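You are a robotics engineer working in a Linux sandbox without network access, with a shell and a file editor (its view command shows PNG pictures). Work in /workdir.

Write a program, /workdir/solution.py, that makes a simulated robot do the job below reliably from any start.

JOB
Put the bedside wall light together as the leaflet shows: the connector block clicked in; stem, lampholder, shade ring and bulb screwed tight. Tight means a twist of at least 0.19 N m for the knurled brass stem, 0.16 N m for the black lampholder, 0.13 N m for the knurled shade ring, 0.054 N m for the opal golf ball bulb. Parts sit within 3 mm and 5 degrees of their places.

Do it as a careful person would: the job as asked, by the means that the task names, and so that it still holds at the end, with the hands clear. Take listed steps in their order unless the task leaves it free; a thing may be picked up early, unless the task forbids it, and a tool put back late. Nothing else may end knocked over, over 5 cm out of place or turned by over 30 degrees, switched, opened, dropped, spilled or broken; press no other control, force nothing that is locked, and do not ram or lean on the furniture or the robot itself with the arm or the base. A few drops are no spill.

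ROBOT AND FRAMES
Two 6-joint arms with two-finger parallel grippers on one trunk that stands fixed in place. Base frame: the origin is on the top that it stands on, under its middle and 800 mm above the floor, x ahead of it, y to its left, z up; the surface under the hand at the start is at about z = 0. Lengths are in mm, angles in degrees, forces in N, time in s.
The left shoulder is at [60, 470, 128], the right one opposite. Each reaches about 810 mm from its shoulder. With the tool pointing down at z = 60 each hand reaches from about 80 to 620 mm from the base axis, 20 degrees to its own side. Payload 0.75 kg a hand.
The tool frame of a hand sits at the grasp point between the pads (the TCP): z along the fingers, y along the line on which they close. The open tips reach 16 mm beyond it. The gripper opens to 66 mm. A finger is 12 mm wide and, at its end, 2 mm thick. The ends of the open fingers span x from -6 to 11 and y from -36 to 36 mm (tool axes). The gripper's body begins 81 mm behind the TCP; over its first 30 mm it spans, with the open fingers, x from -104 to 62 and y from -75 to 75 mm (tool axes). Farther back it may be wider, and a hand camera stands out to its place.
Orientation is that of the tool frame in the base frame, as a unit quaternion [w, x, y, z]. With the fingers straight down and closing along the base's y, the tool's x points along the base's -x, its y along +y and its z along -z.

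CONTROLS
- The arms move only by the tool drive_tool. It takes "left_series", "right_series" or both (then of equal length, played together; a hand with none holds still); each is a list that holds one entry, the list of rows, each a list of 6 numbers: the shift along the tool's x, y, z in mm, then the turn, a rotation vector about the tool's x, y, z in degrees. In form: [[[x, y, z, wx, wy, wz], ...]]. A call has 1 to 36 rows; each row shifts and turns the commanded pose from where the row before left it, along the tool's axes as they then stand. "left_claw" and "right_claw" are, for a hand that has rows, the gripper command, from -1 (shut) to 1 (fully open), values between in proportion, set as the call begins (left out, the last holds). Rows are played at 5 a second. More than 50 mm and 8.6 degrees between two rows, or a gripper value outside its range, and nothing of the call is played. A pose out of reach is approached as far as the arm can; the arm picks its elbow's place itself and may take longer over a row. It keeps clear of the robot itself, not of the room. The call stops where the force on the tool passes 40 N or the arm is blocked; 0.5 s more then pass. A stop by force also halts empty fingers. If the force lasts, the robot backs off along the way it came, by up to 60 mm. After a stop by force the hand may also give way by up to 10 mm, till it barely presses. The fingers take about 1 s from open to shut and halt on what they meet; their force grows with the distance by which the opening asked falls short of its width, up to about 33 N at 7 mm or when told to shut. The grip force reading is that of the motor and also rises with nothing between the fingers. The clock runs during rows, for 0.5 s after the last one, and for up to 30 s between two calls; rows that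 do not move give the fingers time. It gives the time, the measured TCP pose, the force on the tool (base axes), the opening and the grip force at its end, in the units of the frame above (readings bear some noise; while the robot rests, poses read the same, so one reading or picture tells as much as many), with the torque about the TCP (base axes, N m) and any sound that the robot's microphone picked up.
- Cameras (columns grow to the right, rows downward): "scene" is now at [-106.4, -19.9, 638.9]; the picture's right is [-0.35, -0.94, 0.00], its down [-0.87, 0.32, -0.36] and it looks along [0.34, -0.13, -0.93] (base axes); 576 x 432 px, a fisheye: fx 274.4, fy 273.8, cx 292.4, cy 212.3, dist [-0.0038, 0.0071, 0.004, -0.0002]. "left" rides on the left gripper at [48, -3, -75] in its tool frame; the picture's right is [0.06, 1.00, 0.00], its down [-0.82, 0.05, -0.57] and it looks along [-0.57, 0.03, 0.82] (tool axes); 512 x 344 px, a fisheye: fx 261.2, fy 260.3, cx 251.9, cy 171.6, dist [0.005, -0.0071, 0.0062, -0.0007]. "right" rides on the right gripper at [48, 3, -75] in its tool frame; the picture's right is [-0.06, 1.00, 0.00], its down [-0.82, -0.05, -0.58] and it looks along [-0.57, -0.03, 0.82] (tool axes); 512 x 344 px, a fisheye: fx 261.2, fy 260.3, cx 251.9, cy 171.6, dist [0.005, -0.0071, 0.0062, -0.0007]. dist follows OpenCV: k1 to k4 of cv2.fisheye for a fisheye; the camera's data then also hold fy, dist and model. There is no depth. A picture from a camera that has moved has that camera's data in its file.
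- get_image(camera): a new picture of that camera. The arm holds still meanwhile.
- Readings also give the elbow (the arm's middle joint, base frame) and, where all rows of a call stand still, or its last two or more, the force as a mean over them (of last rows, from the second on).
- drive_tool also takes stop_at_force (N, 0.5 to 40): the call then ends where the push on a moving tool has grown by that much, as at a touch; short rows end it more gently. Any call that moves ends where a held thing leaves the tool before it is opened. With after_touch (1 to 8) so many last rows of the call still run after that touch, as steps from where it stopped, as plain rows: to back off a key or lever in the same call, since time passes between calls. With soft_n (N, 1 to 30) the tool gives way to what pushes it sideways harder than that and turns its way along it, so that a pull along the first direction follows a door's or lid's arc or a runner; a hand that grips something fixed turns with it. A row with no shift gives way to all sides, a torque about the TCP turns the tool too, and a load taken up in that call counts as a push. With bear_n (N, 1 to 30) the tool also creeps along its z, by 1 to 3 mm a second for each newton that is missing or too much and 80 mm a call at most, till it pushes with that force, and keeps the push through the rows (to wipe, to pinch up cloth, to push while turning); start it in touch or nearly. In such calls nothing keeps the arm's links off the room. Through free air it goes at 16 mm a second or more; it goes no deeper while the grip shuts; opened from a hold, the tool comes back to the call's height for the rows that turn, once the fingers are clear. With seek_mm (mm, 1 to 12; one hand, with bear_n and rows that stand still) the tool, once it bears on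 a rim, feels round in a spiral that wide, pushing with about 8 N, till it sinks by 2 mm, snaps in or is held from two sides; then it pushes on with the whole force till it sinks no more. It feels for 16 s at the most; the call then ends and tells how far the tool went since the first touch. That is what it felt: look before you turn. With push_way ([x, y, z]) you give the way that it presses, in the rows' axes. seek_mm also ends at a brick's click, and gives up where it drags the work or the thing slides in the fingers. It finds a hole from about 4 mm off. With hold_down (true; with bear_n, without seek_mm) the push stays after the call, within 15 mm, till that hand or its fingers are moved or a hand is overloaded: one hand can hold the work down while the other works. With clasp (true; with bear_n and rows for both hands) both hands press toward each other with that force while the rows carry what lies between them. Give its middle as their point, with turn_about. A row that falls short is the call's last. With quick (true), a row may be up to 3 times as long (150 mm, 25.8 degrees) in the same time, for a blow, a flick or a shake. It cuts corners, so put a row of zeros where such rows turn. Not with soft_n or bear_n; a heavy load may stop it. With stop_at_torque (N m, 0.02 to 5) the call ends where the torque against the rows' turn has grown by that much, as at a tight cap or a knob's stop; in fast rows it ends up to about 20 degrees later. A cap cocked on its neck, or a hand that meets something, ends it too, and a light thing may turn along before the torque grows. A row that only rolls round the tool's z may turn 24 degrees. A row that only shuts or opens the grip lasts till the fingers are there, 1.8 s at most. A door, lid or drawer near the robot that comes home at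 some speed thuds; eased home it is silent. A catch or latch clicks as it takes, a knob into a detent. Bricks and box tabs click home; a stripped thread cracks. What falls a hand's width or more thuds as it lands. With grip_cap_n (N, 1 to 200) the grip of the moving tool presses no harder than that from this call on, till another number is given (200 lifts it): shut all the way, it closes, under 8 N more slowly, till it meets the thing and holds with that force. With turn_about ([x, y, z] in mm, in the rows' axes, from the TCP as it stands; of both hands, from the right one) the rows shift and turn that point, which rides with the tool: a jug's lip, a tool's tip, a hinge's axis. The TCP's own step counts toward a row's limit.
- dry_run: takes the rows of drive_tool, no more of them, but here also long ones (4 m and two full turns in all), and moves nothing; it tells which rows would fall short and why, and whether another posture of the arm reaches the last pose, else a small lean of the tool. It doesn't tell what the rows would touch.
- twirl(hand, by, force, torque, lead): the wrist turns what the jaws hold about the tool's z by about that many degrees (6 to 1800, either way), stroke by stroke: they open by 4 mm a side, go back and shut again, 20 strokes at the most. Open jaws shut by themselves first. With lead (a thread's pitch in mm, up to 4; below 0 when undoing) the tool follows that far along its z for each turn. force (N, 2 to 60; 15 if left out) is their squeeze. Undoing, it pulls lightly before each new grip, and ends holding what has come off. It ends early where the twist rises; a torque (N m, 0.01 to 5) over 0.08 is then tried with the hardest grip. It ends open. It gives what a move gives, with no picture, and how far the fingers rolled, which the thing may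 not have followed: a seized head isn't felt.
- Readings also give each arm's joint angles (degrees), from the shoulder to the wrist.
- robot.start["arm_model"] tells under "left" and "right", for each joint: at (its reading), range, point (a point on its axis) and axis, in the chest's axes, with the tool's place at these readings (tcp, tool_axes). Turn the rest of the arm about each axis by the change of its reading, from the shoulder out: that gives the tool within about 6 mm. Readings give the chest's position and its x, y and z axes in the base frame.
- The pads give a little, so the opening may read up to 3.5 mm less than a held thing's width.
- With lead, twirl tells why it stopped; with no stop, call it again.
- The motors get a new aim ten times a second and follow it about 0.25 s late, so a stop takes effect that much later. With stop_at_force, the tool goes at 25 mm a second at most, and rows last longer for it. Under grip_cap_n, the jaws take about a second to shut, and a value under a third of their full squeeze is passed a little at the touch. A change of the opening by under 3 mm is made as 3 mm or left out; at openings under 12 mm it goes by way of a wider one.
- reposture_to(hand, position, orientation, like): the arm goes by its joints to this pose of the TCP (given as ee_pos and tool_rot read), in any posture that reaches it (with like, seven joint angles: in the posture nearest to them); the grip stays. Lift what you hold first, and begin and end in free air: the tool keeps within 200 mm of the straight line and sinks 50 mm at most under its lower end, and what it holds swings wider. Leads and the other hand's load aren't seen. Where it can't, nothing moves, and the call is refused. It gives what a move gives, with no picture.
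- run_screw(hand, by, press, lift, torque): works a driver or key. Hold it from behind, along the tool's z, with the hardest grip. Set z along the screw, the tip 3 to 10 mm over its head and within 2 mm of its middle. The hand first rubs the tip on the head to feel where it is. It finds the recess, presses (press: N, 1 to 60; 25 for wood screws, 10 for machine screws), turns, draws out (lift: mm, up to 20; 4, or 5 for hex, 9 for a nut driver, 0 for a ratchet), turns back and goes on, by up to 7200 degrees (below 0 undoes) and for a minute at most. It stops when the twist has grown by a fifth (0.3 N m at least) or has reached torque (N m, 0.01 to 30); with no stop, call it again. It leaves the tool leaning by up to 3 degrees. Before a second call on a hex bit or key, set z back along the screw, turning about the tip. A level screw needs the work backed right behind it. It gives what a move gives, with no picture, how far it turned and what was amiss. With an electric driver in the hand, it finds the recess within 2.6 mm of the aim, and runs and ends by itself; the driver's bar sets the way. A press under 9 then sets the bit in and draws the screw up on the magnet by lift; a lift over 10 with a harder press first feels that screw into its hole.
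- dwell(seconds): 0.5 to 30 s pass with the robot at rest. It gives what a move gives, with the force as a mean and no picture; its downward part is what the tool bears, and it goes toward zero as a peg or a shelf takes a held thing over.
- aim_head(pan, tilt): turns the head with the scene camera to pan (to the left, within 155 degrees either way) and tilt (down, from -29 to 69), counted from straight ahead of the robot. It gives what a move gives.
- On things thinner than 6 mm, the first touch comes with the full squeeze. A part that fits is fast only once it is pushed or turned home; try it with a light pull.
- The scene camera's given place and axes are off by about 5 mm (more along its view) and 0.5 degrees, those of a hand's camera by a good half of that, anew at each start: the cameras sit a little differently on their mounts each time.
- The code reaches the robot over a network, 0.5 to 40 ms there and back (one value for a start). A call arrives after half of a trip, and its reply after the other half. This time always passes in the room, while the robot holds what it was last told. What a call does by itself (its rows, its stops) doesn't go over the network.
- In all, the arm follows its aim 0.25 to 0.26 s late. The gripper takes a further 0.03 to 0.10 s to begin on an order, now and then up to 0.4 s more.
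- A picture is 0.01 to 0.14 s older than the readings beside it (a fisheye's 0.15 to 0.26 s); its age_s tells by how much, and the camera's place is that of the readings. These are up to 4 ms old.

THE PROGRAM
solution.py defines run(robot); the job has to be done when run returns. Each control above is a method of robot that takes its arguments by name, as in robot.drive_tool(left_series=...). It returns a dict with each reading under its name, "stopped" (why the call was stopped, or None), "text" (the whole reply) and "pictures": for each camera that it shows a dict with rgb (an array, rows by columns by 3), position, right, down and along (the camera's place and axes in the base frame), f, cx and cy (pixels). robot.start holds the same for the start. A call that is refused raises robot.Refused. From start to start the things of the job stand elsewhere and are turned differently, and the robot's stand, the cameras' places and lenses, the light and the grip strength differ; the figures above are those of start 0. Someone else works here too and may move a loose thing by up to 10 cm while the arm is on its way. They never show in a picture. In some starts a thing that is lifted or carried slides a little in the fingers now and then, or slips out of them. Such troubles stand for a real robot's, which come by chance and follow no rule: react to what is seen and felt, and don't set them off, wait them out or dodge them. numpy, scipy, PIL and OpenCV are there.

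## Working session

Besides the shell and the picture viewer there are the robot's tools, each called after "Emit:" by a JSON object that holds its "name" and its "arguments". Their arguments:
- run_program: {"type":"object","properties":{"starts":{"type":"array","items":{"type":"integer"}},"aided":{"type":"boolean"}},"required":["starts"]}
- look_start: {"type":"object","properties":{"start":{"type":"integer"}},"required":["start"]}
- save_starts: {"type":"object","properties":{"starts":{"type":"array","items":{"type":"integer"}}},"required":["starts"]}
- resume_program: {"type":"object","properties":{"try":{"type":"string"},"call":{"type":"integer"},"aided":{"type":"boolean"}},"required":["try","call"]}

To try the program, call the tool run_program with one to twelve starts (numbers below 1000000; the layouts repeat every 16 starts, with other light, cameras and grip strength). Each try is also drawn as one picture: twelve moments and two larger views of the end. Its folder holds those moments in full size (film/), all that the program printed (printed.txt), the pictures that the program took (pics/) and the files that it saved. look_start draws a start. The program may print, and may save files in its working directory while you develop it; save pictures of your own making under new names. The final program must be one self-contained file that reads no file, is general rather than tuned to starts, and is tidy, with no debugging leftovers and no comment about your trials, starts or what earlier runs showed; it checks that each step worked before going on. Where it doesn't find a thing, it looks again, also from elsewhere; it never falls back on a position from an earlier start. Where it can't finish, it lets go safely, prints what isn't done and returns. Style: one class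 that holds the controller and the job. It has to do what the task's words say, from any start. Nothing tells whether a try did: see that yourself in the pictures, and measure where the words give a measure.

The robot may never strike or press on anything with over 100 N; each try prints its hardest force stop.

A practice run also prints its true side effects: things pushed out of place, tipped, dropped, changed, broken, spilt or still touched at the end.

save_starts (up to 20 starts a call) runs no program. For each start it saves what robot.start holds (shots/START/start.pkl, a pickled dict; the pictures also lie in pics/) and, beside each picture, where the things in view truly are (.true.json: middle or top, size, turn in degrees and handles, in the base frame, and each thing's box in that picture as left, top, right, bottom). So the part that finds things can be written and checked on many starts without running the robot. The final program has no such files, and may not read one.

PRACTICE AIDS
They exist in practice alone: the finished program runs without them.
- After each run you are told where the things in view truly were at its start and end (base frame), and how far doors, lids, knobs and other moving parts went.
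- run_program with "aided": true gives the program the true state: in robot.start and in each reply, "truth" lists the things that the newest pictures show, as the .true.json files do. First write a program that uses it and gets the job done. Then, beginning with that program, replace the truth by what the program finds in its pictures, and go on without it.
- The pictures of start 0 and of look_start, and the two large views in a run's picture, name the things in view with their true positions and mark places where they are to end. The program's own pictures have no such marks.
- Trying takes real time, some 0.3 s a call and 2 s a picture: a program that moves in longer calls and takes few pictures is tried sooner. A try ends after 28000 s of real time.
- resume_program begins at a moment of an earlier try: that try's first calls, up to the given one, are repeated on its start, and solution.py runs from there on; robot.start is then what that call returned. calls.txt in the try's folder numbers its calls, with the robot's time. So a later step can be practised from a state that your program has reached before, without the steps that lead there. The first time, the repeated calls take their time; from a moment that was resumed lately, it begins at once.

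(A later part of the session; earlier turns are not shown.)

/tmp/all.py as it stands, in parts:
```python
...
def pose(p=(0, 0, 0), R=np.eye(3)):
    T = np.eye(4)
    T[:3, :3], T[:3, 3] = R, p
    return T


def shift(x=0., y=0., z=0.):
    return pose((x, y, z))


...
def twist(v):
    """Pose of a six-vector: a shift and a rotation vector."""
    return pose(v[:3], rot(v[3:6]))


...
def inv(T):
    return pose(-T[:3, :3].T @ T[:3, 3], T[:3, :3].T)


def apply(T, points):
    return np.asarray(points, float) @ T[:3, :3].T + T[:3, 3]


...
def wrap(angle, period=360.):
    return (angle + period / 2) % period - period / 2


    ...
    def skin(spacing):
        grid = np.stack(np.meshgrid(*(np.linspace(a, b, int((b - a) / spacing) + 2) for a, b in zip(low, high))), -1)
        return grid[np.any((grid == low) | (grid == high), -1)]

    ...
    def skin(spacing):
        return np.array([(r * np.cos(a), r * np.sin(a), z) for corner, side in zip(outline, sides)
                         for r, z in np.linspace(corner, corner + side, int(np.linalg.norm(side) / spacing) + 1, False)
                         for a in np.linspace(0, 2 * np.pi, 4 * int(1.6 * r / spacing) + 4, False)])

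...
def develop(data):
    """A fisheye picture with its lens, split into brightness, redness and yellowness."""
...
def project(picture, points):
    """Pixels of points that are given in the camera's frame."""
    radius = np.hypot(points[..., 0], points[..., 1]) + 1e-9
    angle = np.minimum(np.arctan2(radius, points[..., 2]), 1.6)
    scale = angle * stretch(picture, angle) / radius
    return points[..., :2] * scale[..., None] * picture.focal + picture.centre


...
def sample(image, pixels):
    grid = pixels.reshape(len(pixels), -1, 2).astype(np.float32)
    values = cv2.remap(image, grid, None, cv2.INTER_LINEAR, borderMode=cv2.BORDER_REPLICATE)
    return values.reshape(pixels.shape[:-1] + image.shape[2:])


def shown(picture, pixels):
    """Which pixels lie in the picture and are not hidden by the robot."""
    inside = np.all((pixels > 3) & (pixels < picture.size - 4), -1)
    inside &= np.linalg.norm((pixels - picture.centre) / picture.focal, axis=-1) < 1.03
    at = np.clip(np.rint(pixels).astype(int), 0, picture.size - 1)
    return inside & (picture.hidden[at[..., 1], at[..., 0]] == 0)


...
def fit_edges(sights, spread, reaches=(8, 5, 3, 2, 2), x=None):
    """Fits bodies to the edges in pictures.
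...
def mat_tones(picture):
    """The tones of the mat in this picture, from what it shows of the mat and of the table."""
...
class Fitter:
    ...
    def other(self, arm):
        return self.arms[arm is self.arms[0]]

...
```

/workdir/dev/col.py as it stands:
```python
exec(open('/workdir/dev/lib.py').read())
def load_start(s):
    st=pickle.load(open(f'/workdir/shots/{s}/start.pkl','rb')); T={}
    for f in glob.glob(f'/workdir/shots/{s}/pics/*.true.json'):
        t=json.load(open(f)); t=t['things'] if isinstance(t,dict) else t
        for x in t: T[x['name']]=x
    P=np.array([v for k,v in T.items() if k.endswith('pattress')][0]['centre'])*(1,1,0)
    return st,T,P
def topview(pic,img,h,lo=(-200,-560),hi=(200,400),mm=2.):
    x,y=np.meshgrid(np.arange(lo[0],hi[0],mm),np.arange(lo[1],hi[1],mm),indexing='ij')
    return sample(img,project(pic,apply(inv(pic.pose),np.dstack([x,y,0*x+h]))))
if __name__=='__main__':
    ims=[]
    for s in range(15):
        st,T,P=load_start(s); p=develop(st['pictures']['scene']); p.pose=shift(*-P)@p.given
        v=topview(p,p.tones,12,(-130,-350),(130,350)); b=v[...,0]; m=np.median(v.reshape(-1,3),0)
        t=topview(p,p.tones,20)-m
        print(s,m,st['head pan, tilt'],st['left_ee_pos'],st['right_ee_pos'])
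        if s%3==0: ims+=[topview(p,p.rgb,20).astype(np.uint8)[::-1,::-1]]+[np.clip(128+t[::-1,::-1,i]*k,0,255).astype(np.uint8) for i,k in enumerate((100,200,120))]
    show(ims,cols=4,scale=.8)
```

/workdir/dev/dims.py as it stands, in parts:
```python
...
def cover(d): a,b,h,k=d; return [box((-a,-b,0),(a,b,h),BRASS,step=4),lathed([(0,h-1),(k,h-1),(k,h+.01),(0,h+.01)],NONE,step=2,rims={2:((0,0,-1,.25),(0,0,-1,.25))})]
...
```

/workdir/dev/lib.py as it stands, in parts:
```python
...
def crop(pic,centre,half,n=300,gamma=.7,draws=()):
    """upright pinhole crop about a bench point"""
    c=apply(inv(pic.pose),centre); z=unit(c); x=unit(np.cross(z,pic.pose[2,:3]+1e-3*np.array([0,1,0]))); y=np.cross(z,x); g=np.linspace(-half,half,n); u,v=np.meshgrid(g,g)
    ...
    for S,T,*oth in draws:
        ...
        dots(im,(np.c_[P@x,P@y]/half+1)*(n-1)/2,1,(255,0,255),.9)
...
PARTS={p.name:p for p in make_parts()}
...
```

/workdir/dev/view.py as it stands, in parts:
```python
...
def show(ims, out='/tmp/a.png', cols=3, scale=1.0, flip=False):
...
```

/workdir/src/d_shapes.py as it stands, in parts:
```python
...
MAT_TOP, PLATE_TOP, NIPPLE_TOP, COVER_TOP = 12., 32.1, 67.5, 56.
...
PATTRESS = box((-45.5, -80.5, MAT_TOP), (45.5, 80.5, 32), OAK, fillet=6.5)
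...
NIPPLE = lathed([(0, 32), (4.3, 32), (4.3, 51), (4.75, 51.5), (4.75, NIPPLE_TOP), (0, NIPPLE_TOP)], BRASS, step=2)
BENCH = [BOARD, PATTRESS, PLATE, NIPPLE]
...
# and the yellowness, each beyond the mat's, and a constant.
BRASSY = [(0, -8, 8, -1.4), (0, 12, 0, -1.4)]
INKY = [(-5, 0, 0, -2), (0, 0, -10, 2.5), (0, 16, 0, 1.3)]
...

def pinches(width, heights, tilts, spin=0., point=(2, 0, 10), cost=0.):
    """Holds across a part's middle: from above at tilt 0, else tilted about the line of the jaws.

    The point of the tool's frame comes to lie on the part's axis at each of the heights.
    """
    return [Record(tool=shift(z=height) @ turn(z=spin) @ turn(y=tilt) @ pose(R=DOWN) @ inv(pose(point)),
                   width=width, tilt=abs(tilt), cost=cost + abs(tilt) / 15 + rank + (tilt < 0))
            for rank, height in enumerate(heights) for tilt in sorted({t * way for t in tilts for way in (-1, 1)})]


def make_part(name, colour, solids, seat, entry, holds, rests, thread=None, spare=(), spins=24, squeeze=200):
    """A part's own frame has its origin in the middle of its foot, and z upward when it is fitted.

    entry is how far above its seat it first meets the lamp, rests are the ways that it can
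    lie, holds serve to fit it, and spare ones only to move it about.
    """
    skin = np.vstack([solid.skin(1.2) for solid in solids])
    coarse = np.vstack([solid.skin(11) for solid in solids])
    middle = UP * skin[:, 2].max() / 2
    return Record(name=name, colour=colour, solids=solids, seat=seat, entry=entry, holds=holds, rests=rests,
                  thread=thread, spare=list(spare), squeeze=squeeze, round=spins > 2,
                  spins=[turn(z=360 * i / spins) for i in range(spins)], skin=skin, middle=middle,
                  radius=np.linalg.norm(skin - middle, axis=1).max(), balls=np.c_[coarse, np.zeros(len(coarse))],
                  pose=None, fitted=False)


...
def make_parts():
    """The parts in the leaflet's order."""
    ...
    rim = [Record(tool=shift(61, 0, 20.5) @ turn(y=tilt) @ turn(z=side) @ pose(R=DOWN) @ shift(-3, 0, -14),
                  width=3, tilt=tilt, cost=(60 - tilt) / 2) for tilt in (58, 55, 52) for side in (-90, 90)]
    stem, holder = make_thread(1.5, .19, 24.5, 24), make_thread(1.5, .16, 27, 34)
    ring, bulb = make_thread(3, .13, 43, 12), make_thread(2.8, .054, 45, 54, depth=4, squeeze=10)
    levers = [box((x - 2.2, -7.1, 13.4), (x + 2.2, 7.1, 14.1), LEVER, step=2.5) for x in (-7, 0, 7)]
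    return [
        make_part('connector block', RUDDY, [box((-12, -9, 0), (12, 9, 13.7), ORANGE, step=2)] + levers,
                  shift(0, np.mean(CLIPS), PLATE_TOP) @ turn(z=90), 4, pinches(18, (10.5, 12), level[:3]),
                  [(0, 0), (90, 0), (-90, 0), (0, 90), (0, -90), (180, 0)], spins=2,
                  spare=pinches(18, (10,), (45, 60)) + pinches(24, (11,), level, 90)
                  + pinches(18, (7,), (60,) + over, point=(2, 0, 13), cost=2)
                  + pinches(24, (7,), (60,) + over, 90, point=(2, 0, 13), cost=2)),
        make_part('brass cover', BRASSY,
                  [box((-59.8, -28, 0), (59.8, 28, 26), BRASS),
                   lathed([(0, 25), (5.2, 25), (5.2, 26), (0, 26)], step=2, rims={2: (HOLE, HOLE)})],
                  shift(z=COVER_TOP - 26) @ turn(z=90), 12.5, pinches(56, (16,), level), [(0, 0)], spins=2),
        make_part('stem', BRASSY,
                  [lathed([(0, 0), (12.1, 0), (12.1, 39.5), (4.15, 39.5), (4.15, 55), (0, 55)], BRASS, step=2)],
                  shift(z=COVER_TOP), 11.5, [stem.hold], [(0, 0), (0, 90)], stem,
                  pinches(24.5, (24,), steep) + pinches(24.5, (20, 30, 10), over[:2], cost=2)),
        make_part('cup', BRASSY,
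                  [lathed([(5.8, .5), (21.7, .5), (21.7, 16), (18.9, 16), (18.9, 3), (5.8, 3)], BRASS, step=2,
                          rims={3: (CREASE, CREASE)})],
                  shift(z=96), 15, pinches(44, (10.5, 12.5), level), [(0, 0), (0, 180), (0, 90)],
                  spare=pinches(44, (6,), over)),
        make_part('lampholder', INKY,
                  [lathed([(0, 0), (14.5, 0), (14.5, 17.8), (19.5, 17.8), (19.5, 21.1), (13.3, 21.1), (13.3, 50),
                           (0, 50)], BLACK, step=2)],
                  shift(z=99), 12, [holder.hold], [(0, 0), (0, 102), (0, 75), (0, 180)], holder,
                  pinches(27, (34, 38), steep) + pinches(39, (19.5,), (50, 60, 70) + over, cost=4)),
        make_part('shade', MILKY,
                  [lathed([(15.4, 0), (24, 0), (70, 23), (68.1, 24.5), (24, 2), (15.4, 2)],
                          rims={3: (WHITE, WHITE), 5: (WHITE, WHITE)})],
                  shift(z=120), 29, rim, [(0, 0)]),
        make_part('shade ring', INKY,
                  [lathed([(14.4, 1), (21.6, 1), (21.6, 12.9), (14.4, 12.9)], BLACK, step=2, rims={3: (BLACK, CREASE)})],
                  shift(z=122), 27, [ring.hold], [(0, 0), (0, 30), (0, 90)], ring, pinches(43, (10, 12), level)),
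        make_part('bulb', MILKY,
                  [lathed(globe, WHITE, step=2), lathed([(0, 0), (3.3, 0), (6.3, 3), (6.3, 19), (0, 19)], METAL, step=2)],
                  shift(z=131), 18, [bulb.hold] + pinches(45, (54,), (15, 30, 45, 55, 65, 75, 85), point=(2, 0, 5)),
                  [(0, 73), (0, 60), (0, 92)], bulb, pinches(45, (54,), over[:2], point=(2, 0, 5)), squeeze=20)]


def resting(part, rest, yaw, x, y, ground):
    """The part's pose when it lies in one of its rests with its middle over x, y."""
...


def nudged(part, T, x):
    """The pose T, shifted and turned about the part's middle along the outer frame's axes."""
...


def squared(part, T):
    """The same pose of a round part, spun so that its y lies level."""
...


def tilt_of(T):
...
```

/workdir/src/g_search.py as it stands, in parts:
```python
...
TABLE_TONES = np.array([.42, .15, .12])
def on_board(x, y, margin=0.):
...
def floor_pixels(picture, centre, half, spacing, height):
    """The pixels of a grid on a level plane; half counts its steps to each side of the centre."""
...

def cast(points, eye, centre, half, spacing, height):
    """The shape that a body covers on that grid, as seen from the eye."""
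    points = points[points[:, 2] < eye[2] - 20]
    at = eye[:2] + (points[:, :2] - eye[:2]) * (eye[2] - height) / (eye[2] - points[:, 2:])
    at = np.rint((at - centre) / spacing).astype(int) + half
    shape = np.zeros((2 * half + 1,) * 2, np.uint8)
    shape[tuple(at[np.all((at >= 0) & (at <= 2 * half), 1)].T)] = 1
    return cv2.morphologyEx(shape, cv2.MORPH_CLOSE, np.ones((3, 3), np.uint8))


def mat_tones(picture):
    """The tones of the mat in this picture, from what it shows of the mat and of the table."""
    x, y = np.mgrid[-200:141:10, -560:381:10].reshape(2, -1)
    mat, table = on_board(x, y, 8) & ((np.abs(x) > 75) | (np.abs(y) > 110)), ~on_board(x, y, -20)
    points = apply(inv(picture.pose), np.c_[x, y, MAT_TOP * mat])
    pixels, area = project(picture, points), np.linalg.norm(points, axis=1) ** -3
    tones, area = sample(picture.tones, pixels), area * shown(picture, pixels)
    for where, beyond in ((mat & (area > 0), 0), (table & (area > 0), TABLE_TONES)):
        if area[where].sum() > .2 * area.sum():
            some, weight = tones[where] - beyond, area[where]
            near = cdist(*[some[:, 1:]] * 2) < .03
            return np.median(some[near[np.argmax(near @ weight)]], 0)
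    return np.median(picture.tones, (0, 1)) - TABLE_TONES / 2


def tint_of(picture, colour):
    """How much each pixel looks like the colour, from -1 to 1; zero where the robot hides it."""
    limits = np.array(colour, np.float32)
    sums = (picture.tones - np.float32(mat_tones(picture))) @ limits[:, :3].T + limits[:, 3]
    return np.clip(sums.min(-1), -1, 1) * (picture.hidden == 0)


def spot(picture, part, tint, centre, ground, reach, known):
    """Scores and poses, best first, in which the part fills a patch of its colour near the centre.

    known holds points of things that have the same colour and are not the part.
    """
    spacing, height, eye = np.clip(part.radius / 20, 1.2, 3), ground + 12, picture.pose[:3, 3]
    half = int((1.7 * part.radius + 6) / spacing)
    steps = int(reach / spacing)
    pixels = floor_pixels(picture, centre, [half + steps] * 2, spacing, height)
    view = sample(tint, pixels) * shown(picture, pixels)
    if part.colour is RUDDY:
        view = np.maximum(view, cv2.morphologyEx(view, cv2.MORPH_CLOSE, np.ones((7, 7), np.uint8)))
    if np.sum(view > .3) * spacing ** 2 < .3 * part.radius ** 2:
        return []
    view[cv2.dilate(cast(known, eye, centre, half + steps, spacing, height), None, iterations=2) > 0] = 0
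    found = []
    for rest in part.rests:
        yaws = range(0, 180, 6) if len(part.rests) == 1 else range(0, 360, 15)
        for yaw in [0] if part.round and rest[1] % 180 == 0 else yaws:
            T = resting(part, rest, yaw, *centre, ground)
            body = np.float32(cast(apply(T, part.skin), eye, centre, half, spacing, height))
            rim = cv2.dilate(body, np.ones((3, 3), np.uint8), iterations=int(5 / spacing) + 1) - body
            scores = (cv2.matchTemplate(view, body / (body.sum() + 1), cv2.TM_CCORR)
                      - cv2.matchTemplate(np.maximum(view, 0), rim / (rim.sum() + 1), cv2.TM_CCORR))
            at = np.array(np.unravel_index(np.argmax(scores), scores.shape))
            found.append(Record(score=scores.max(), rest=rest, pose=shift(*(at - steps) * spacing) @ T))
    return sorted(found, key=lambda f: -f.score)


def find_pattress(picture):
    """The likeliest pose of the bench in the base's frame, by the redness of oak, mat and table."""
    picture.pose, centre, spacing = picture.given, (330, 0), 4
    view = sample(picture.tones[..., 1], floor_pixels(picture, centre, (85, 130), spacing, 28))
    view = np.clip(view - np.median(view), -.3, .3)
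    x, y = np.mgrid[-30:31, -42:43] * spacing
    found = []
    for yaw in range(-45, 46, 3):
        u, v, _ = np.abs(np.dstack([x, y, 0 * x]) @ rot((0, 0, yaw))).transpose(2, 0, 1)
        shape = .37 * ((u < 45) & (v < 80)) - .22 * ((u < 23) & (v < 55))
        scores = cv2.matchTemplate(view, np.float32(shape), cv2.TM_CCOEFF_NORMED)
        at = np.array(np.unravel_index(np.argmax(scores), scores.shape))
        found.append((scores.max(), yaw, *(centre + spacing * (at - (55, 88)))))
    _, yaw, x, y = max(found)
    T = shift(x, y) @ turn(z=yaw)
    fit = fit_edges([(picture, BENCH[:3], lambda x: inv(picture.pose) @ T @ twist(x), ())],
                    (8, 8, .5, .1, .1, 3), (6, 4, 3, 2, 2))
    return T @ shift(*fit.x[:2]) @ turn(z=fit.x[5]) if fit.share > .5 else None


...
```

```bash
cd /workdir && python3 - <<'E'
p='src/d_shapes.py'; s=open(p).read()
a=s.index("BRASSY = "); b=s.index("def pinches")
s=s[:a]+'''BRASSY = [(0, -9, 10, -1.2), (0, 15, 0, -.6)]
INKY = [(-5, 0, 0, -2), (0, 0, -10, 2), (0, 16, 0, .8)]
MILKY = [(8, -22, 0, -1), (6, 0, 0, -.9), (0, 40, 0, -1)]
RUDDY = [(4, 16, -4.8, -4.1)]


'''+s[b:]
s=s.replace("skin = np.vstack([solid.skin(1.2) for solid in solids])","skin = np.vstack([solid.skin(max(1.1, solids[0].radius / 32)) for solid in solids])")
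open(p,'w').write(s)
p='src/g_search.py'; s=open(p).read()
a=s.index("def cast("); b=s.index("def mat_tones")
s=s[:a]+'''def cast(points, eye, centre, half, spacing, height):
    """The shape that a body covers on that grid, as seen from the eye."""
    points, half = points[points[:, 2] < eye[2] - 20], np.array(half)
    at = eye[:2] + (points[:, :2] - eye[:2]) * (eye[2] - height) / (eye[2] - points[:, 2:])
    at = np.rint((at - centre) / spacing).astype(int) + half
    shape = np.zeros(2 * half + 1, np.uint8)
    shape[tuple(at[np.all((at >= 0) & (at <= 2 * half), 1)].T)] = 1
    return cv2.morphologyEx(shape, cv2.MORPH_CLOSE, np.ones((3, 3), np.uint8))


'''+s[b:]
a=s.index("def spot("); b=s.index("def find_pattress")
s=s[:a]+'''def tint_view(picture, part, tint, known, *grid):
    """The tint on a level grid, but for what the known points cover."""
    pixels = floor_pixels(picture, *grid)
    view = sample(tint, pixels) * shown(picture, pixels)
    if part.colour is RUDDY:
        view = cv2.morphologyEx(view, cv2.MORPH_CLOSE, np.ones((int(8 / grid[2]) | 1,) * 2, np.uint8))
    covered = cv2.dilate(cast(known, picture.pose[:3, 3], *grid), None, iterations=round(2.5 / grid[2]))
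    return np.where(covered > 0, np.minimum(view, 0), view)


def patches(picture, part, tint, known, centre, half):
    """The middles and half widths of the patches of the part's colour that are about large enough."""
    spacing, height = 2.5, 24
    half = (np.array(half) / spacing).astype(int)
    view = np.uint8(tint_view(picture, part, tint, known, centre, half, spacing, height) > 0)
    stats = cv2.connectedComponentsWithStats(cv2.morphologyEx(view, cv2.MORPH_OPEN, np.ones((3, 3), np.uint8)))[2][1:]
    return [(np.r_[centre + spacing * (box[1::-1] + box[3:1:-1] / 2 - half), height], spacing * box[2:4].max() / 2)
            for box in stats if .2 < box[4] * (spacing / part.radius) ** 2 < 20 and box[2:4].max() * spacing < 260]


def poses_on(picture, part, tint, known, centre, ground, reach):
    """The poses, best first, in which the part fills a patch of its colour near the centre."""
    spacing, height, eye = np.clip(part.radius / 18, 1.2, 3), ground + 12, picture.pose[:3, 3]
    half, steps = int((1.6 * part.radius + 6) / spacing), int(reach / spacing)
    view = tint_view(picture, part, tint, known, centre, [half + steps] * 2, spacing, height)
    found = []
    for rest in part.rests:
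        yaws = range(0, 360, 15) if any(rest) else range(0, 180, 6)
        for yaw in [0] if part.round and rest[1] % 180 == 0 else yaws:
            T = resting(part, rest, yaw, *centre, ground)
            body = np.float32(cast(apply(T, part.skin), eye, centre, [half] * 2, spacing, height))
            rim = cv2.dilate(body, None, iterations=int(5 / spacing) + 1) - body
            scores = (cv2.matchTemplate(np.maximum(view, -.4), body / (body.sum() + 1), cv2.TM_CCORR)
                      - cv2.matchTemplate(np.maximum(view, 0), rim / (rim.sum() + 1), cv2.TM_CCORR))
            at = np.array(np.unravel_index(np.argmax(scores), scores.shape))
            found.append(Record(fill=scores.max(), rest=rest, yaw=yaw, pose=shift(*(at - steps) * spacing) @ T))
    return sorted(found, key=lambda f: -f.fill)


def fit_part(part, pictures, T, spread, others, reaches=(5, 3, 2, 2)):
    """Fits a part's pose, which is near T, to pictures; others are the bodies that may hide it."""
    views = [inv(picture.pose) for picture in pictures]
    fit = fit_edges([(picture, part.solids, lambda x, view=view: view @ nudged(part, T, x),
                      [(solids, view @ place) for solids, place in others]) for picture, view in zip(pictures, views)],
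                    spread, reaches)
    fit.pose = squared(part, nudged(part, T, fit.x))
    return fit


def search(picture, part, known, others, grounds, centre=(-10, -90), half=(185, 470)):
    """The places in an area where the picture seems to show the part, best first.

    grounds(x, y) is the height of what it would lie on.
    """
    tint, eye, found = tint_of(picture, part.colour), picture.pose[:3, 3], []
    for point, extent in patches(picture, part, tint, known, centre, half):
        for ground in (COVER_TOP, PLATE_TOP, MAT_TOP, 0):
            middle = (eye + (point - eye) * (eye[2] - ground - 12) / (eye[2] - point[2]))[:2]
            if grounds(*middle) >= ground:
                break
        close = np.linalg.norm(eye - point) < 400
        guesses, fits = poses_on(picture, part, tint, known, middle, ground, 14 + max(0, extent - part.radius)), []
        for guess in guesses:
            taken = [f.guess for f in fits if f.guess.rest == guess.rest]
            if guess.fill > max(.1, guesses[0].fill - .35) and len(taken) < 3 \\
                    and all(abs(wrap(guess.yaw - other.yaw, 360 if part.round else 180)) > 40 for other in taken):
                spread = (5, 5, 5, 7, 7, 10) if close else (4, 4, 1, 2, 2, 10)
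                fit = fit_part(part, [picture], guess.pose, spread, others, (6, 4, 3, 2) if close else (2, 1.5))
                fit.guess, fit.score = guess, .6 * fit.share + .4 * guess.fill - .04 * (guess.rest not in part.rests[:2])
                fits.append(fit)
        found += sorted(fits, key=lambda f: -f.score)[:1]
    return sorted(found, key=lambda f: -f.score)


'''+s[b:]
open(p,'w').write(s)
E
cat > dev/tsearch.py <<'E'
exec(open('/workdir/dev/col.py').read().split("if __name__")[0])
WORD = {'brass cover': 'cover', 'lampholder': 'black lampholder', 'shade ring': 'ring', 'shade': 'dish shade'}
G=lambda x,y: 32.1 if abs(x)<40 and abs(y)<75 else 12.*on_board(x,y)
parts=make_parts()
for s in range(15):
    st,T,P=load_start(s); p=develop(st['pictures']['scene']); t0=time.time(); B=find_pattress(p); t1=time.time()
    p.pose=inv(B)@p.given
    f=fit_edges([(p,BENCH[:3],lambda x:inv(p.pose)@twist(x),())],(8,8,4,.5,.5,1),(4,3,2,2)); p.pose=inv(twist(f.x))@p.pose
    o=[]; known={BRASSY[0]:NIPPLE.skin(1.5)}
    for part in [parts[i] for i in (1,5,0,2,3,4,6,7)]:
        K=known.get(part.colour[0],np.zeros((0,3)))
        F=search(p,part,K,[([PATTRESS],np.eye(4))],G)
        if part.radius>60 and F: known[part.colour[0]]=np.vstack([K,apply(F[0].pose,part.skin)])
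        t=[v for k,v in T.items() if k.endswith(WORD.get(part.name,part.name))][0]; c=np.array(t['centre'])-P
        d=[np.linalg.norm((apply(f.pose,part.middle)-c)[:2]) for f in F]
        good=[(f.score,x,f.guess.rest[1]+f.guess.rest[0]) for f,x in zip(F,d) if x<20][:1]; bad=[f.score for f,x in zip(F,d) if x>=20][:1]
        o.append('%s %s/%s'%(part.name[-4:],'%.2f(%.0f,%d)'%good[0] if good else '--','%.2f'%bad[0] if bad else '--'))
    print(s,'%.1f'%(time.time()-t1),' '.join(o))
E
python3 dev/tsearch.py
```

```text
0 2.9 over 0.84(1,0)/-- hade 0.72(0,0)/-- lock 0.74(2,-90)/-- stem 0.81(0,90)/0.46 cup 0.67(1,0)/0.66 lder 0.79(1,102)/0.51 ring 0.68(1,0)/0.55 bulb 0.71(17,60)/0.40
1 2.3 over 0.72(1,0)/-- hade 0.73(1,0)/-- lock 0.62(2,180)/-- stem 0.63(4,90)/0.51 cup 0.73(1,0)/0.50 lder 0.75(1,102)/0.53 ring 0.70(1,0)/0.52 bulb 0.68(17,60)/--
2 2.7 over 0.30(12,0)/-- hade 0.71(1,0)/-- lock 0.84(0,90)/-- stem 0.59(1,90)/0.44 cup 0.72(2,0)/0.53 lder 0.83(1,102)/0.50 ring 0.71(1,0)/0.52 bulb --/0.39
3 3.5 over 0.32(12,0)/-- hade 0.70(1,0)/-- lock 0.65(3,-90)/-- stem 0.69(0,90)/0.48 cup 0.62(0,0)/0.70 lder 0.78(1,102)/0.52 ring 0.71(1,0)/0.56 bulb 0.71(11,60)/0.38
4 3.0 over 0.84(1,0)/-- hade 0.72(1,0)/-- lock 0.58(1,-90)/-- stem 0.66(1,0)/0.45 cup 0.75(1,0)/0.54 lder 0.77(1,102)/0.56 ring 0.76(1,0)/0.54 bulb 0.67(5,60)/0.51
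5 2.5 over 0.80(1,0)/-- hade 0.66(0,0)/0.17 lock 0.79(2,90)/-- stem 0.64(3,90)/0.46 cup 0.68(2,0)/0.38 lder 0.80(1,102)/0.59 ring 0.74(2,0)/0.51 bulb --/0.38
6 3.2 over 0.83(1,0)/-- hade 0.70(1,0)/-- lock 0.63(3,90)/-- stem 0.70(0,90)/0.48 cup 0.71(1,0)/0.53 lder 0.82(1,102)/0.45 ring 0.60(0,30)/0.48 bulb 0.69(16,73)/0.43
7 2.4 over 0.81(1,0)/-- hade 0.71(1,0)/-- lock 0.77(1,180)/-- stem 0.76(2,90)/0.48 cup 0.72(1,0)/0.49 lder 0.80(0,102)/0.46 ring --/0.49 bulb 0.74(10,60)/0.35
8 3.1 over 0.90(1,0)/-- hade 0.58(1,0)/-- lock 0.66(2,180)/-- stem 0.74(2,90)/0.47 cup 0.72(1,0)/0.75 lder 0.84(1,102)/0.54 ring 0.73(2,0)/0.51 bulb 0.57(10,60)/0.44
9 3.0 over 0.81(1,0)/-- hade 0.71(0,0)/-- lock 0.73(1,90)/-- stem 0.79(2,90)/0.51 cup 0.70(2,0)/0.75 lder 0.83(1,102)/0.58 ring 0.74(2,0)/0.57 bulb 0.64(2,73)/0.40
10 2.6 over 0.79(1,0)/-- hade 0.72(0,0)/-- lock 0.65(1,180)/-- stem 0.66(1,90)/0.46 cup 0.64(10,90)/0.52 lder 0.84(2,102)/0.52 ring 0.76(2,0)/0.54 bulb 0.58(15,60)/0.43
11 3.0 over 0.84(1,0)/-- hade 0.68(1,0)/-- lock 0.59(2,180)/-- stem 0.68(2,90)/0.50 cup 0.73(1,0)/0.44 lder 0.83(1,102)/0.56 ring 0.74(2,0)/0.60 bulb 0.45(15,60)/0.32
12 2.6 over 0.86(1,0)/-- hade 0.73(0,0)/-- lock 0.62(1,180)/-- stem 0.80(1,90)/0.47 cup 0.78(1,0)/0.63 lder 0.81(1,102)/0.51 ring 0.72(1,0)/0.53 bulb 0.75(6,60)/--
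13 3.3 over 0.82(0,0)/-- hade 0.64(0,0)/-- lock 0.77(1,90)/-- stem 0.80(1,90)/0.49 cup 0.70(2,0)/0.43 lder 0.77(1,102)/0.63 ring 0.73(2,0)/0.59 bulb --/0.40
14 3.0 over 0.78(0,0)/-- hade 0.71(1,0)/-- lock 0.70(2,180)/-- stem 0.74(1,90)/0.46 cup 0.72(2,0)/0.66 lder 0.76(0,102)/0.51 ring 0.71(1,0)/0.52 bulb 0.59(2,73)/0.43
```

```bash
cd /workdir && python3 - <<'E'
p='src/d_shapes.py'; s=open(p).read()
s=s.replace("def make_part(name, colour, solids, seat, entry, holds, rests, thread=None, spare=(), spins=24, squeeze=200):","def make_part(name, colour, solids, seat, entry, holds, rests, odd=(), thread=None, spare=(), spins=24, squeeze=200):")
s=s.replace("""    entry is how far above its seat it first meets the lamp, rests are the ways that it can
    lie, holds serve to fit it, and spare ones only to move it about.""","""    entry is how far above its seat it first meets the lamp. Its holds serve to fit it, and
    the spare ones only to move it about. It mostly lies in its rests, seldom in the odd ones.""")
s=s.replace("holds=holds, rests=rests,\n                  thread","holds=holds, rests=rests,\n                  odd=list(odd), thread")
s=s.replace("[(0, 0), (90, 0), (-90, 0), (0, 90), (0, -90), (180, 0)], spins=2","[(0, 0)], [(90, 0), (0, 90), (180, 0)], spins=2")
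s=s.replace("[(0, 0), (0, 90)], stem,","[(0, 0), (0, 90)], [], stem,")
s=s.replace("[(0, 0), (0, 180), (0, 90)],","[(0, 0)], [(0, 180), (0, 90)],")
s=s.replace("[(0, 0), (0, 102), (0, 75), (0, 180)], holder","[(0, 0), (0, 102)], [(0, 75), (0, 180)], holder")
s=s.replace("[(0, 0), (0, 30), (0, 90)], ring,","[(0, 0), (0, 30)], [(0, 90)], ring,")
s=s.replace("(0, 92)], bulb,","(0, 92)], [], bulb,")
open(p,'w').write(s)
p='src/g_search.py'; s=open(p).read()
s=s.replace("for rest in part.rests:\n        yaws","for rest in part.rests + part.odd:\n        yaws")
s=s.replace("14 + max(0, extent - part.radius)","14 + max(0, extent - part.radius / 2)")
s=s.replace("fit.guess, fit.score = guess, .6 * fit.share + .4 * guess.fill - .04 * (guess.rest not in part.rests[:2])","fit.guess, fit.score = guess, .6 * fit.share + .4 * guess.fill\n                fit.score -= (guess.rest in part.odd) * (.05 if close else .25)")
open(p,'w').write(s)
E
python3 dev/tsearch.py | cut -c1-250
cat > dev/thand.py <<'E'
exec(open('/workdir/dev/lib.py').read())
WORD = {'brass cover': 'cover', 'lampholder': 'black lampholder', 'shade ring': 'ring', 'shade': 'dish shade'}
G=lambda x,y: 32.1 if abs(x)<40 and abs(y)<75 else 12.*on_board(x,y)
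def light(p):
    r,g,b=cv2.split(np.log(cv2.GaussianBlur(p.rgb.astype(np.float32),(0,0),.5)+10)); return Record(**dict(vars(p),rgb=p.rgb.astype(np.float32),tones=np.dstack([(r+g+b)/3,r-g,g-b])))
R=pickle.load(open('/workdir/dev/light.pkl','rb'))
if __name__=='__main__':
  for run,(pics,truth,P) in R.items():
    for part in PARTS.values():
        w=WORD.get(part.name,part.name); t=[v for k,v in truth.items() if k.endswith(w)][0]; c=np.array(t['centre'])-P; o=[]; t0=time.time()
        rival={'stem':'cup','cup':'stem','lampholder':'shade ring','shade ring':'lampholder'}.get(part.name)
        for p in pics:
            if w.endswith(p.tag):
                p=light(p); F=search(p,part,NIPPLE.skin(1.5),[([PATTRESS],np.eye(4))],G,c[:2],(part.radius+50,)*2); F=[f for f in F if np.linalg.norm(apply(f.pose,part.middle)-c)<30]
                o.append('%.2f/%.2f(%.0f,%.0f)'%(F[0].score,F[0].share,np.linalg.norm(apply(F[0].pose,part.middle)-c),tilt_of(F[0].pose)) if F else '--')
                if rival:
                    F=search(p,PARTS[rival],NIPPLE.skin(1.5),[],G,c[:2],(part.radius+50,)*2);F=[f for f in F if np.linalg.norm(apply(f.pose,PARTS[rival].middle)-c)<30]; o[-1]+='[%.2f]'%F[0].score if F else '[]'
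        print(part.name[-6:],t['tilt'],'%.0fs'%(time.time()-t0),' '.join(o))
E
python3 dev/thand.py
```

```text
0 2.9 over 0.84(1,0)/-- hade 0.72(0,0)/-- lock 0.65(1,0)/-- stem 0.81(0,90)/0.46 cup 0.67(1,0)/0.45 lder 0.79(1,102)/0.51 ring 0.68(1,0)/0.55 bulb 0.71(1,92)/0.43
1 2.4 over 0.77(0,0)/-- hade 0.73(1,0)/-- lock 0.55(2,0)/-- stem 0.63(4,90)/0.51 cup 0.73(1,0)/0.42 lder 0.75(1,102)/0.52 ring 0.70(1,0)/0.52 bulb 0.68(17,60)/--
2 2.7 over 0.85(1,0)/-- hade 0.71(1,0)/-- lock 0.65(0,0)/-- stem 0.66(1,90)/0.44 cup 0.72(2,0)/0.52 lder 0.83(1,102)/0.50 ring 0.71(1,0)/0.52 bulb --/0.39
3 3.6 over 0.85(1,0)/-- hade 0.70(1,0)/-- lock 0.60(1,0)/-- stem 0.67(0,90)/0.48 cup 0.62(0,0)/0.49 lder 0.78(1,102)/0.52 ring 0.71(1,0)/0.47 bulb 0.71(11,60)/0.44
4 3.1 over 0.84(1,0)/-- hade 0.72(1,0)/-- lock 0.52(1,0)/-- stem 0.66(1,0)/0.45 cup 0.75(1,0)/0.33 lder 0.77(1,102)/0.56 ring 0.76(1,0)/0.52 bulb 0.67(5,60)/0.57
5 2.5 over 0.80(1,0)/-- hade 0.66(0,0)/0.18 lock 0.67(2,0)/-- stem 0.64(3,90)/0.46 cup 0.68(2,0)/0.34 lder 0.80(1,102)/0.59 ring 0.74(2,0)/0.49 bulb --/0.43
6 3.3 over 0.83(1,0)/-- hade 0.70(1,0)/-- lock 0.55(1,0)/-- stem 0.70(0,90)/0.48 cup 0.71(1,0)/0.43 lder 0.82(1,102)/0.51 ring 0.60(0,30)/0.46 bulb 0.69(16,73)/0.45
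7 2.5 over 0.81(1,0)/-- hade 0.71(1,0)/-- lock 0.67(1,0)/-- stem 0.76(2,90)/0.48 cup 0.72(1,0)/0.32 lder 0.80(0,102)/0.48 ring --/0.49 bulb 0.74(10,60)/0.40
8 3.2 over 0.90(1,0)/-- hade 0.58(1,0)/0.12 lock 0.55(2,0)/-- stem 0.74(2,90)/0.47 cup 0.72(1,0)/0.54 lder 0.84(1,102)/0.54 ring 0.73(2,0)/0.51 bulb 0.57(10,60)/0.43
9 3.0 over 0.81(1,0)/-- hade 0.71(0,0)/-- lock 0.54(1,0)/-- stem 0.79(2,90)/0.51 cup 0.70(2,0)/0.54 lder 0.83(1,102)/0.58 ring 0.74(2,0)/0.55 bulb 0.64(2,73)/0.39
10 2.6 over 0.79(1,0)/-- hade 0.72(0,0)/0.13 lock 0.58(1,0)/-- stem 0.66(1,90)/0.46 cup 0.63(0,0)/0.33 lder 0.84(2,102)/0.52 ring 0.76(2,0)/0.48 bulb 0.58(15,60)/0.44
11 3.0 over 0.84(1,0)/-- hade 0.68(1,0)/-- lock 0.47(1,0)/-- stem 0.68(2,90)/0.50 cup 0.73(1,0)/0.33 lder 0.83(1,102)/0.56 ring 0.74(2,0)/0.56 bulb 0.45(15,60)/0.34
12 2.5 over 0.86(1,0)/-- hade 0.73(0,0)/-- lock 0.55(1,0)/-- stem 0.80(1,90)/0.47 cup 0.78(1,0)/0.42 lder 0.81(1,102)/0.51 ring 0.72(1,0)/0.51 bulb 0.75(6,60)/--
13 3.1 over 0.82(0,0)/-- hade 0.64(0,0)/0.16 lock 0.63(1,0)/-- stem 0.80(1,90)/0.49 cup 0.70(2,0)/0.34 lder 0.77(1,102)/0.63 ring 0.73(2,0)/0.50 bulb --/0.39
14 2.9 over 0.78(0,0)/-- hade 0.71(1,0)/-- lock 0.61(2,0)/-- stem 0.74(1,90)/0.46 cup 0.72(2,0)/0.45 lder 0.76(0,102)/0.51 ring 0.71(1,0)/0.48 bulb 0.59(2,73)/0.46
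 block 0 1s 0.93/0.98(1,0) 0.93/0.98(1,1) 0.93/0.99(1,0) 0.64/0.69(3,3) 0.54/0.78(1,1) 0.88/0.95(1,1)
 cover 0 1s 0.92/0.95(0,1) 0.93/0.96(1,0) 0.91/0.97(1,0) 0.77/0.84(0,0) 0.77/0.79(1,0) 0.82/0.83(1,1)
stem 90 1s 0.84/0.83(3,94)[0.55] 0.81/0.77(2,94)[0.54] 0.82/0.78(1,93)[] 0.77/0.78(1,86)[0.54] 0.78/0.78(3,88)[0.54] 0.79/0.82(2,86)[0.53]
cup 0 2s 0.89/0.85(1,4)[0.37] 0.77/0.70(0,1)[0.38] 0.92/0.91(1,0)[0.35] 0.86/0.83(1,2)[0.40] 0.83/0.79(1,0)[0.39] 0.81/0.79(1,0)[0.44]
holder 102 3s 0.64/0.64(1,102)[0.33] 0.75/0.75(1,109)[0.40] 0.81/0.83(1,102)[0.39] 0.81/0.81(1,102)[0.39] 0.73/0.75(1,109)[0.43] 0.70/0.70(1,98)[0.41]
shade 0 0s -- -- -- 0.81/0.99(1,0) -- --
e ring 0 3s 0.73/0.81(1,1)[0.54] 0.75/0.83(1,1)[0.43] 0.73/0.79(0,2)[0.66] 0.55/0.56(3,9)[0.39] 0.76/0.82(2,1)[0.39] 0.85/0.88(2,0)[0.46]
bulb 75 2s 0.72/0.78(1,70) -- -- 0.58/0.83(1,73) 0.62/0.74(28,68) --
 block 0 2s 0.83/0.95(1,1) 0.93/0.98(2,1) 0.94/0.96(3,3) 0.88/0.95(1,0) 0.88/0.94(1,1) 0.87/0.95(1,2)
 cover 0 0s 0.89/0.95(19,1) 0.85/0.87(1,1) 0.75/0.78(1,1) 0.87/0.93(1,1) 0.76/0.71(1,0) 0.70/0.78(3,8)
stem 0 1s 0.63/0.61(4,2)[0.29] 0.73/0.75(1,1)[0.35] 0.60/0.59(3,1)[0.27] 0.78/0.83(1,1)[0.43] 0.78/0.77(1,1)[0.57] 0.84/0.88(2,4)[0.59]
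cup 0 1s 0.89/0.88(0,1)[0.30] 0.85/0.85(1,0)[] 0.82/0.77(0,0)[0.36] 0.71/0.61(1,10)[0.39] 0.79/0.74(1,0)[0.35] 0.83/0.81(1,1)[0.40]
holder 103 3s 0.64/0.62(1,97)[0.35] 0.63/0.62(1,101)[0.33] 0.64/0.62(1,97)[0.39] 0.49/0.51(2,96)[0.35] 0.66/0.67(5,109)[0.49] 0.62/0.59(4,103)[0.40]
shade 0 0s -- -- -- -- -- 0.43/0.56(2,1)
e ring 0 2s 0.50/0.47(10,10)[0.35] 0.79/0.82(1,1)[0.62] 0.75/0.84(1,1)[0.68] 0.76/0.78(1,1)[0.41] 0.77/0.88(0,0)[] 0.79/0.86(1,0)[0.43]
bulb 95 1s 0.64/0.94(1,95) 0.86/0.95(0,96) 0.48/0.72(22,57) 0.73/0.94(1,95) 0.44/0.65(5,85) --
```

```bash
cd /workdir && cat > /tmp/t.py <<'E'
exec(open('/workdir/dev/thand.py').read().split("if __name__")[0])
ims=[]
for run,(pics,truth,P) in R.items():
    for p in [p for p in pics if p.tag=='shade'][:2]+[p for p in pics if p.tag=='bulb'][1:6:2]:
        p=light(p); print(mat_tones(p),np.percentile(p.tones[...,0],[50,95]))
        ims+=[p.rgb.astype(np.uint8)[::-1,::-1],(127+127*tint_of(p,MILKY)).astype(np.uint8)[::-1,::-1]]
show(ims,cols=4,scale=.7)
E
python3 /tmp/t.py
```

```text
[5.34 0.11 0.13] [4.71 5.39]
[5.31 0.11 0.12] [4.65 5.35]
[5.42 0.11 0.13] [4.54 5.43]
[4.88 0.01 0.05] [4.8  5.31]
[5.34 0.1  0.11] [4.62 5.38]
[5.24 0.08 0.1 ] [4.68 5.29]
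[5.21 0.07 0.09] [4.59 5.32]
[ 4.47 -0.04 -0.01] [4.5  5.24]
[ 4.57 -0.02  0.02] [4.34 5.26]
[5.15 0.09 0.12] [4.48 5.21]
```

View /tmp/a.png

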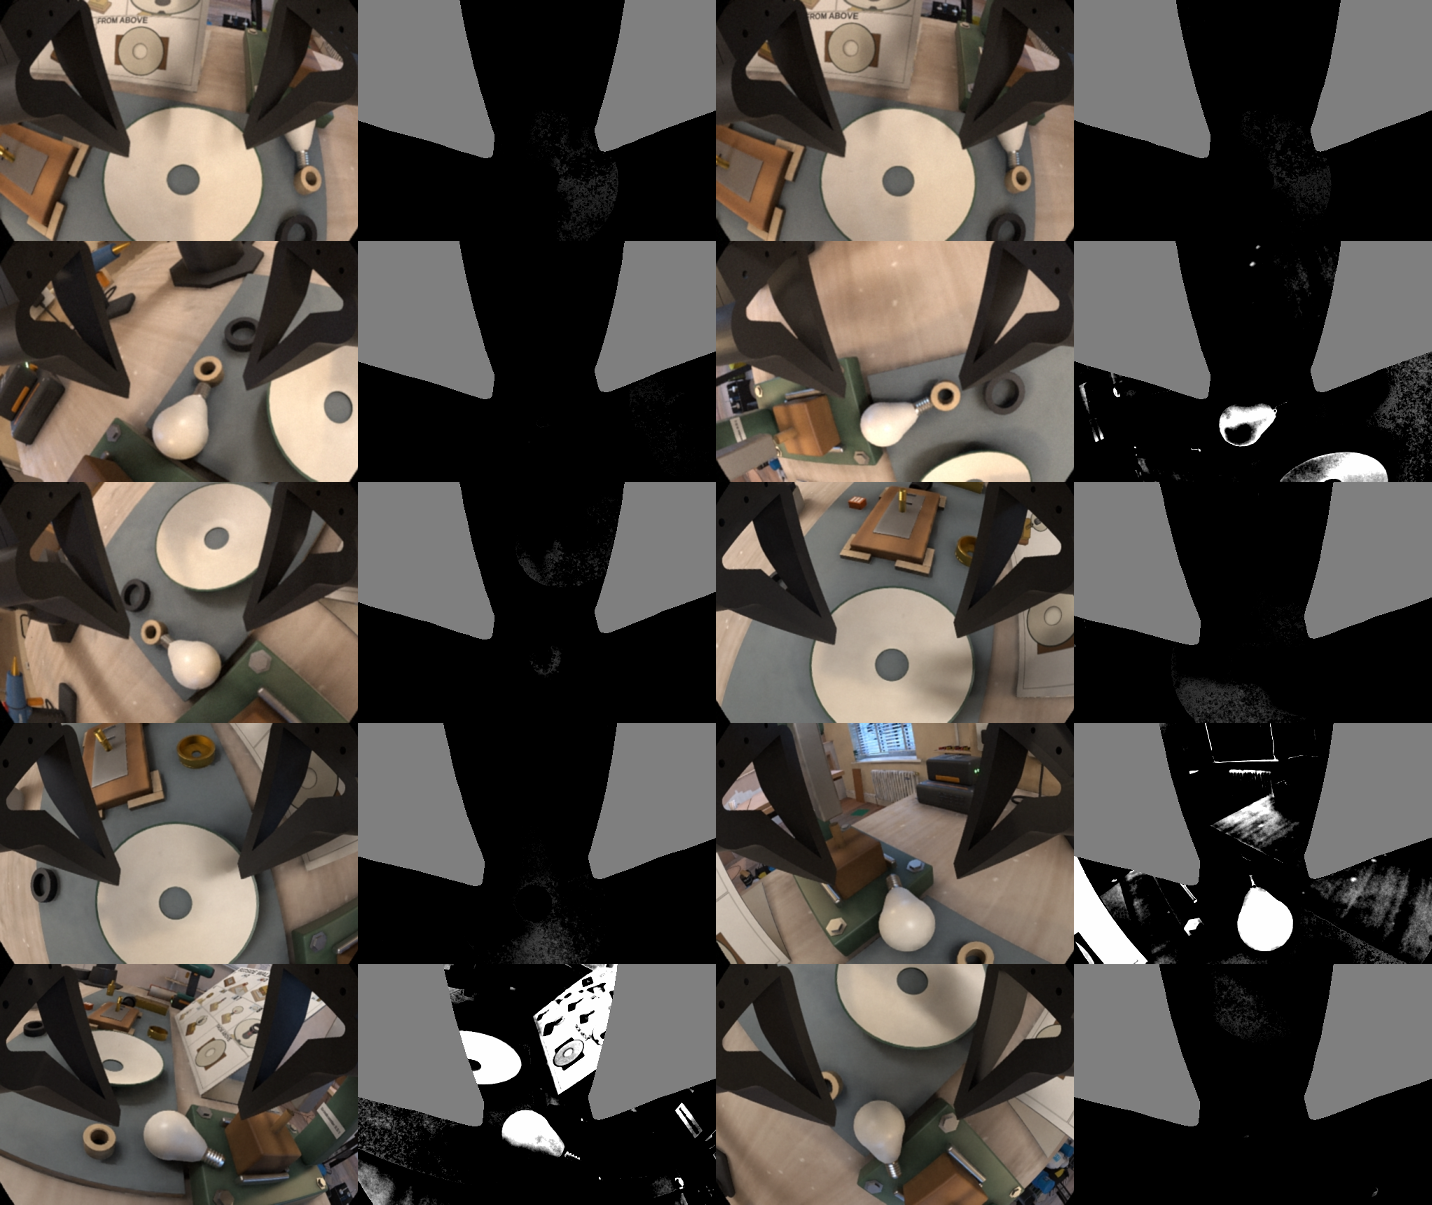

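```bash
cd /workdir && python3 - <<'E'
p='src/g_search.py'; s=open(p).read()
a=s.index("def mat_tones"); b=s.index("def tint_of")
s=s[:a]+'''def mat_tones(picture):
    """The tones of the mat, the least red thing on the board; where it is out of sight, the table tells them."""
    x, y = np.mgrid[-200:141:8, -560:381:8].reshape(2, -1)
    mat, table = on_board(x, y, 8) & ((np.abs(x) > 60) | (np.abs(y) > 95)), ~on_board(x, y, -20)
    pixels = project(picture, apply(inv(picture.pose), np.c_[x, y, MAT_TOP * mat]))
    tones, seen = sample(picture.tones, pixels), shown(picture, pixels)
    if np.sum(mat & seen) > 150:
        tones = tones[mat & seen]
        return np.median(tones[np.abs(tones[:, 1] - np.percentile(tones[:, 1], 25)) < .03], 0)
    return np.median(tones[table & seen | ~seen.any()], 0) - TABLE_TONES


'''+s[b:]
open(p,'w').write(s)
E
python3 dev/thand.py | grep -E "shade|bulb"; cat > /tmp/t.py <<'E'
exec(open('/workdir/dev/thand.py').read().split("if __name__")[0])
ims=[]; part=PARTS['lampholder']
for run,(pics,truth,P) in R.items():
    t=[v for k,v in truth.items() if k.endswith('black lampholder')][0]; c=np.array(t['centre'])-P
    L=[light(p) for p in pics if p.tag=='black lampholder']
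    F=search(L[2],part,NIPPLE.skin(1.5),[([PATTRESS],np.eye(4))],G,c[:2],(80,80)); f=fit_part(part,L,F[0].pose,(5,5,5,7,7,10),[([PATTRESS],np.eye(4))]); print(f.share,tilt_of(f.pose),apply(f.pose,part.middle),c)
    ims+=[crop(p,c,38,400,.45,draws=[(part.solids,f.pose)]) for p in L]
show(ims,cols=4)
E
python3 /tmp/t.py
```

```text
shade 0 0s 0.89/0.99(0,0) 0.91/0.99(1,0) 0.69/0.99(1,0) 0.92/0.99(1,0) 0.73/0.72(3,1) 0.71/0.99(1,0)
bulb 75 2s 0.72/0.78(1,70) 0.51/0.56(6,94) -- 0.58/0.83(1,73) 0.63/0.74(28,68) 0.22/0.25(8,69)
shade 0 0s 0.77/0.99(1,0) 0.87/0.99(1,0) 0.89/0.99(0,0) 0.89/0.99(1,0) 0.68/0.78(1,0) 0.45/0.56(2,1)
bulb 95 1s 0.65/0.94(1,95) 0.85/0.95(0,96) 0.49/0.72(22,57) 0.70/0.95(1,95) 0.44/0.65(5,85) 0.74/0.92(1,94)
0.6881991422452127 102.17746657973447 [100.47 215.02  31.01] [101. 215.  31.]
0.46499558233950716 96.99719164720375 [  5.79 108.49  29.94] [  6. 108.  31.]
```

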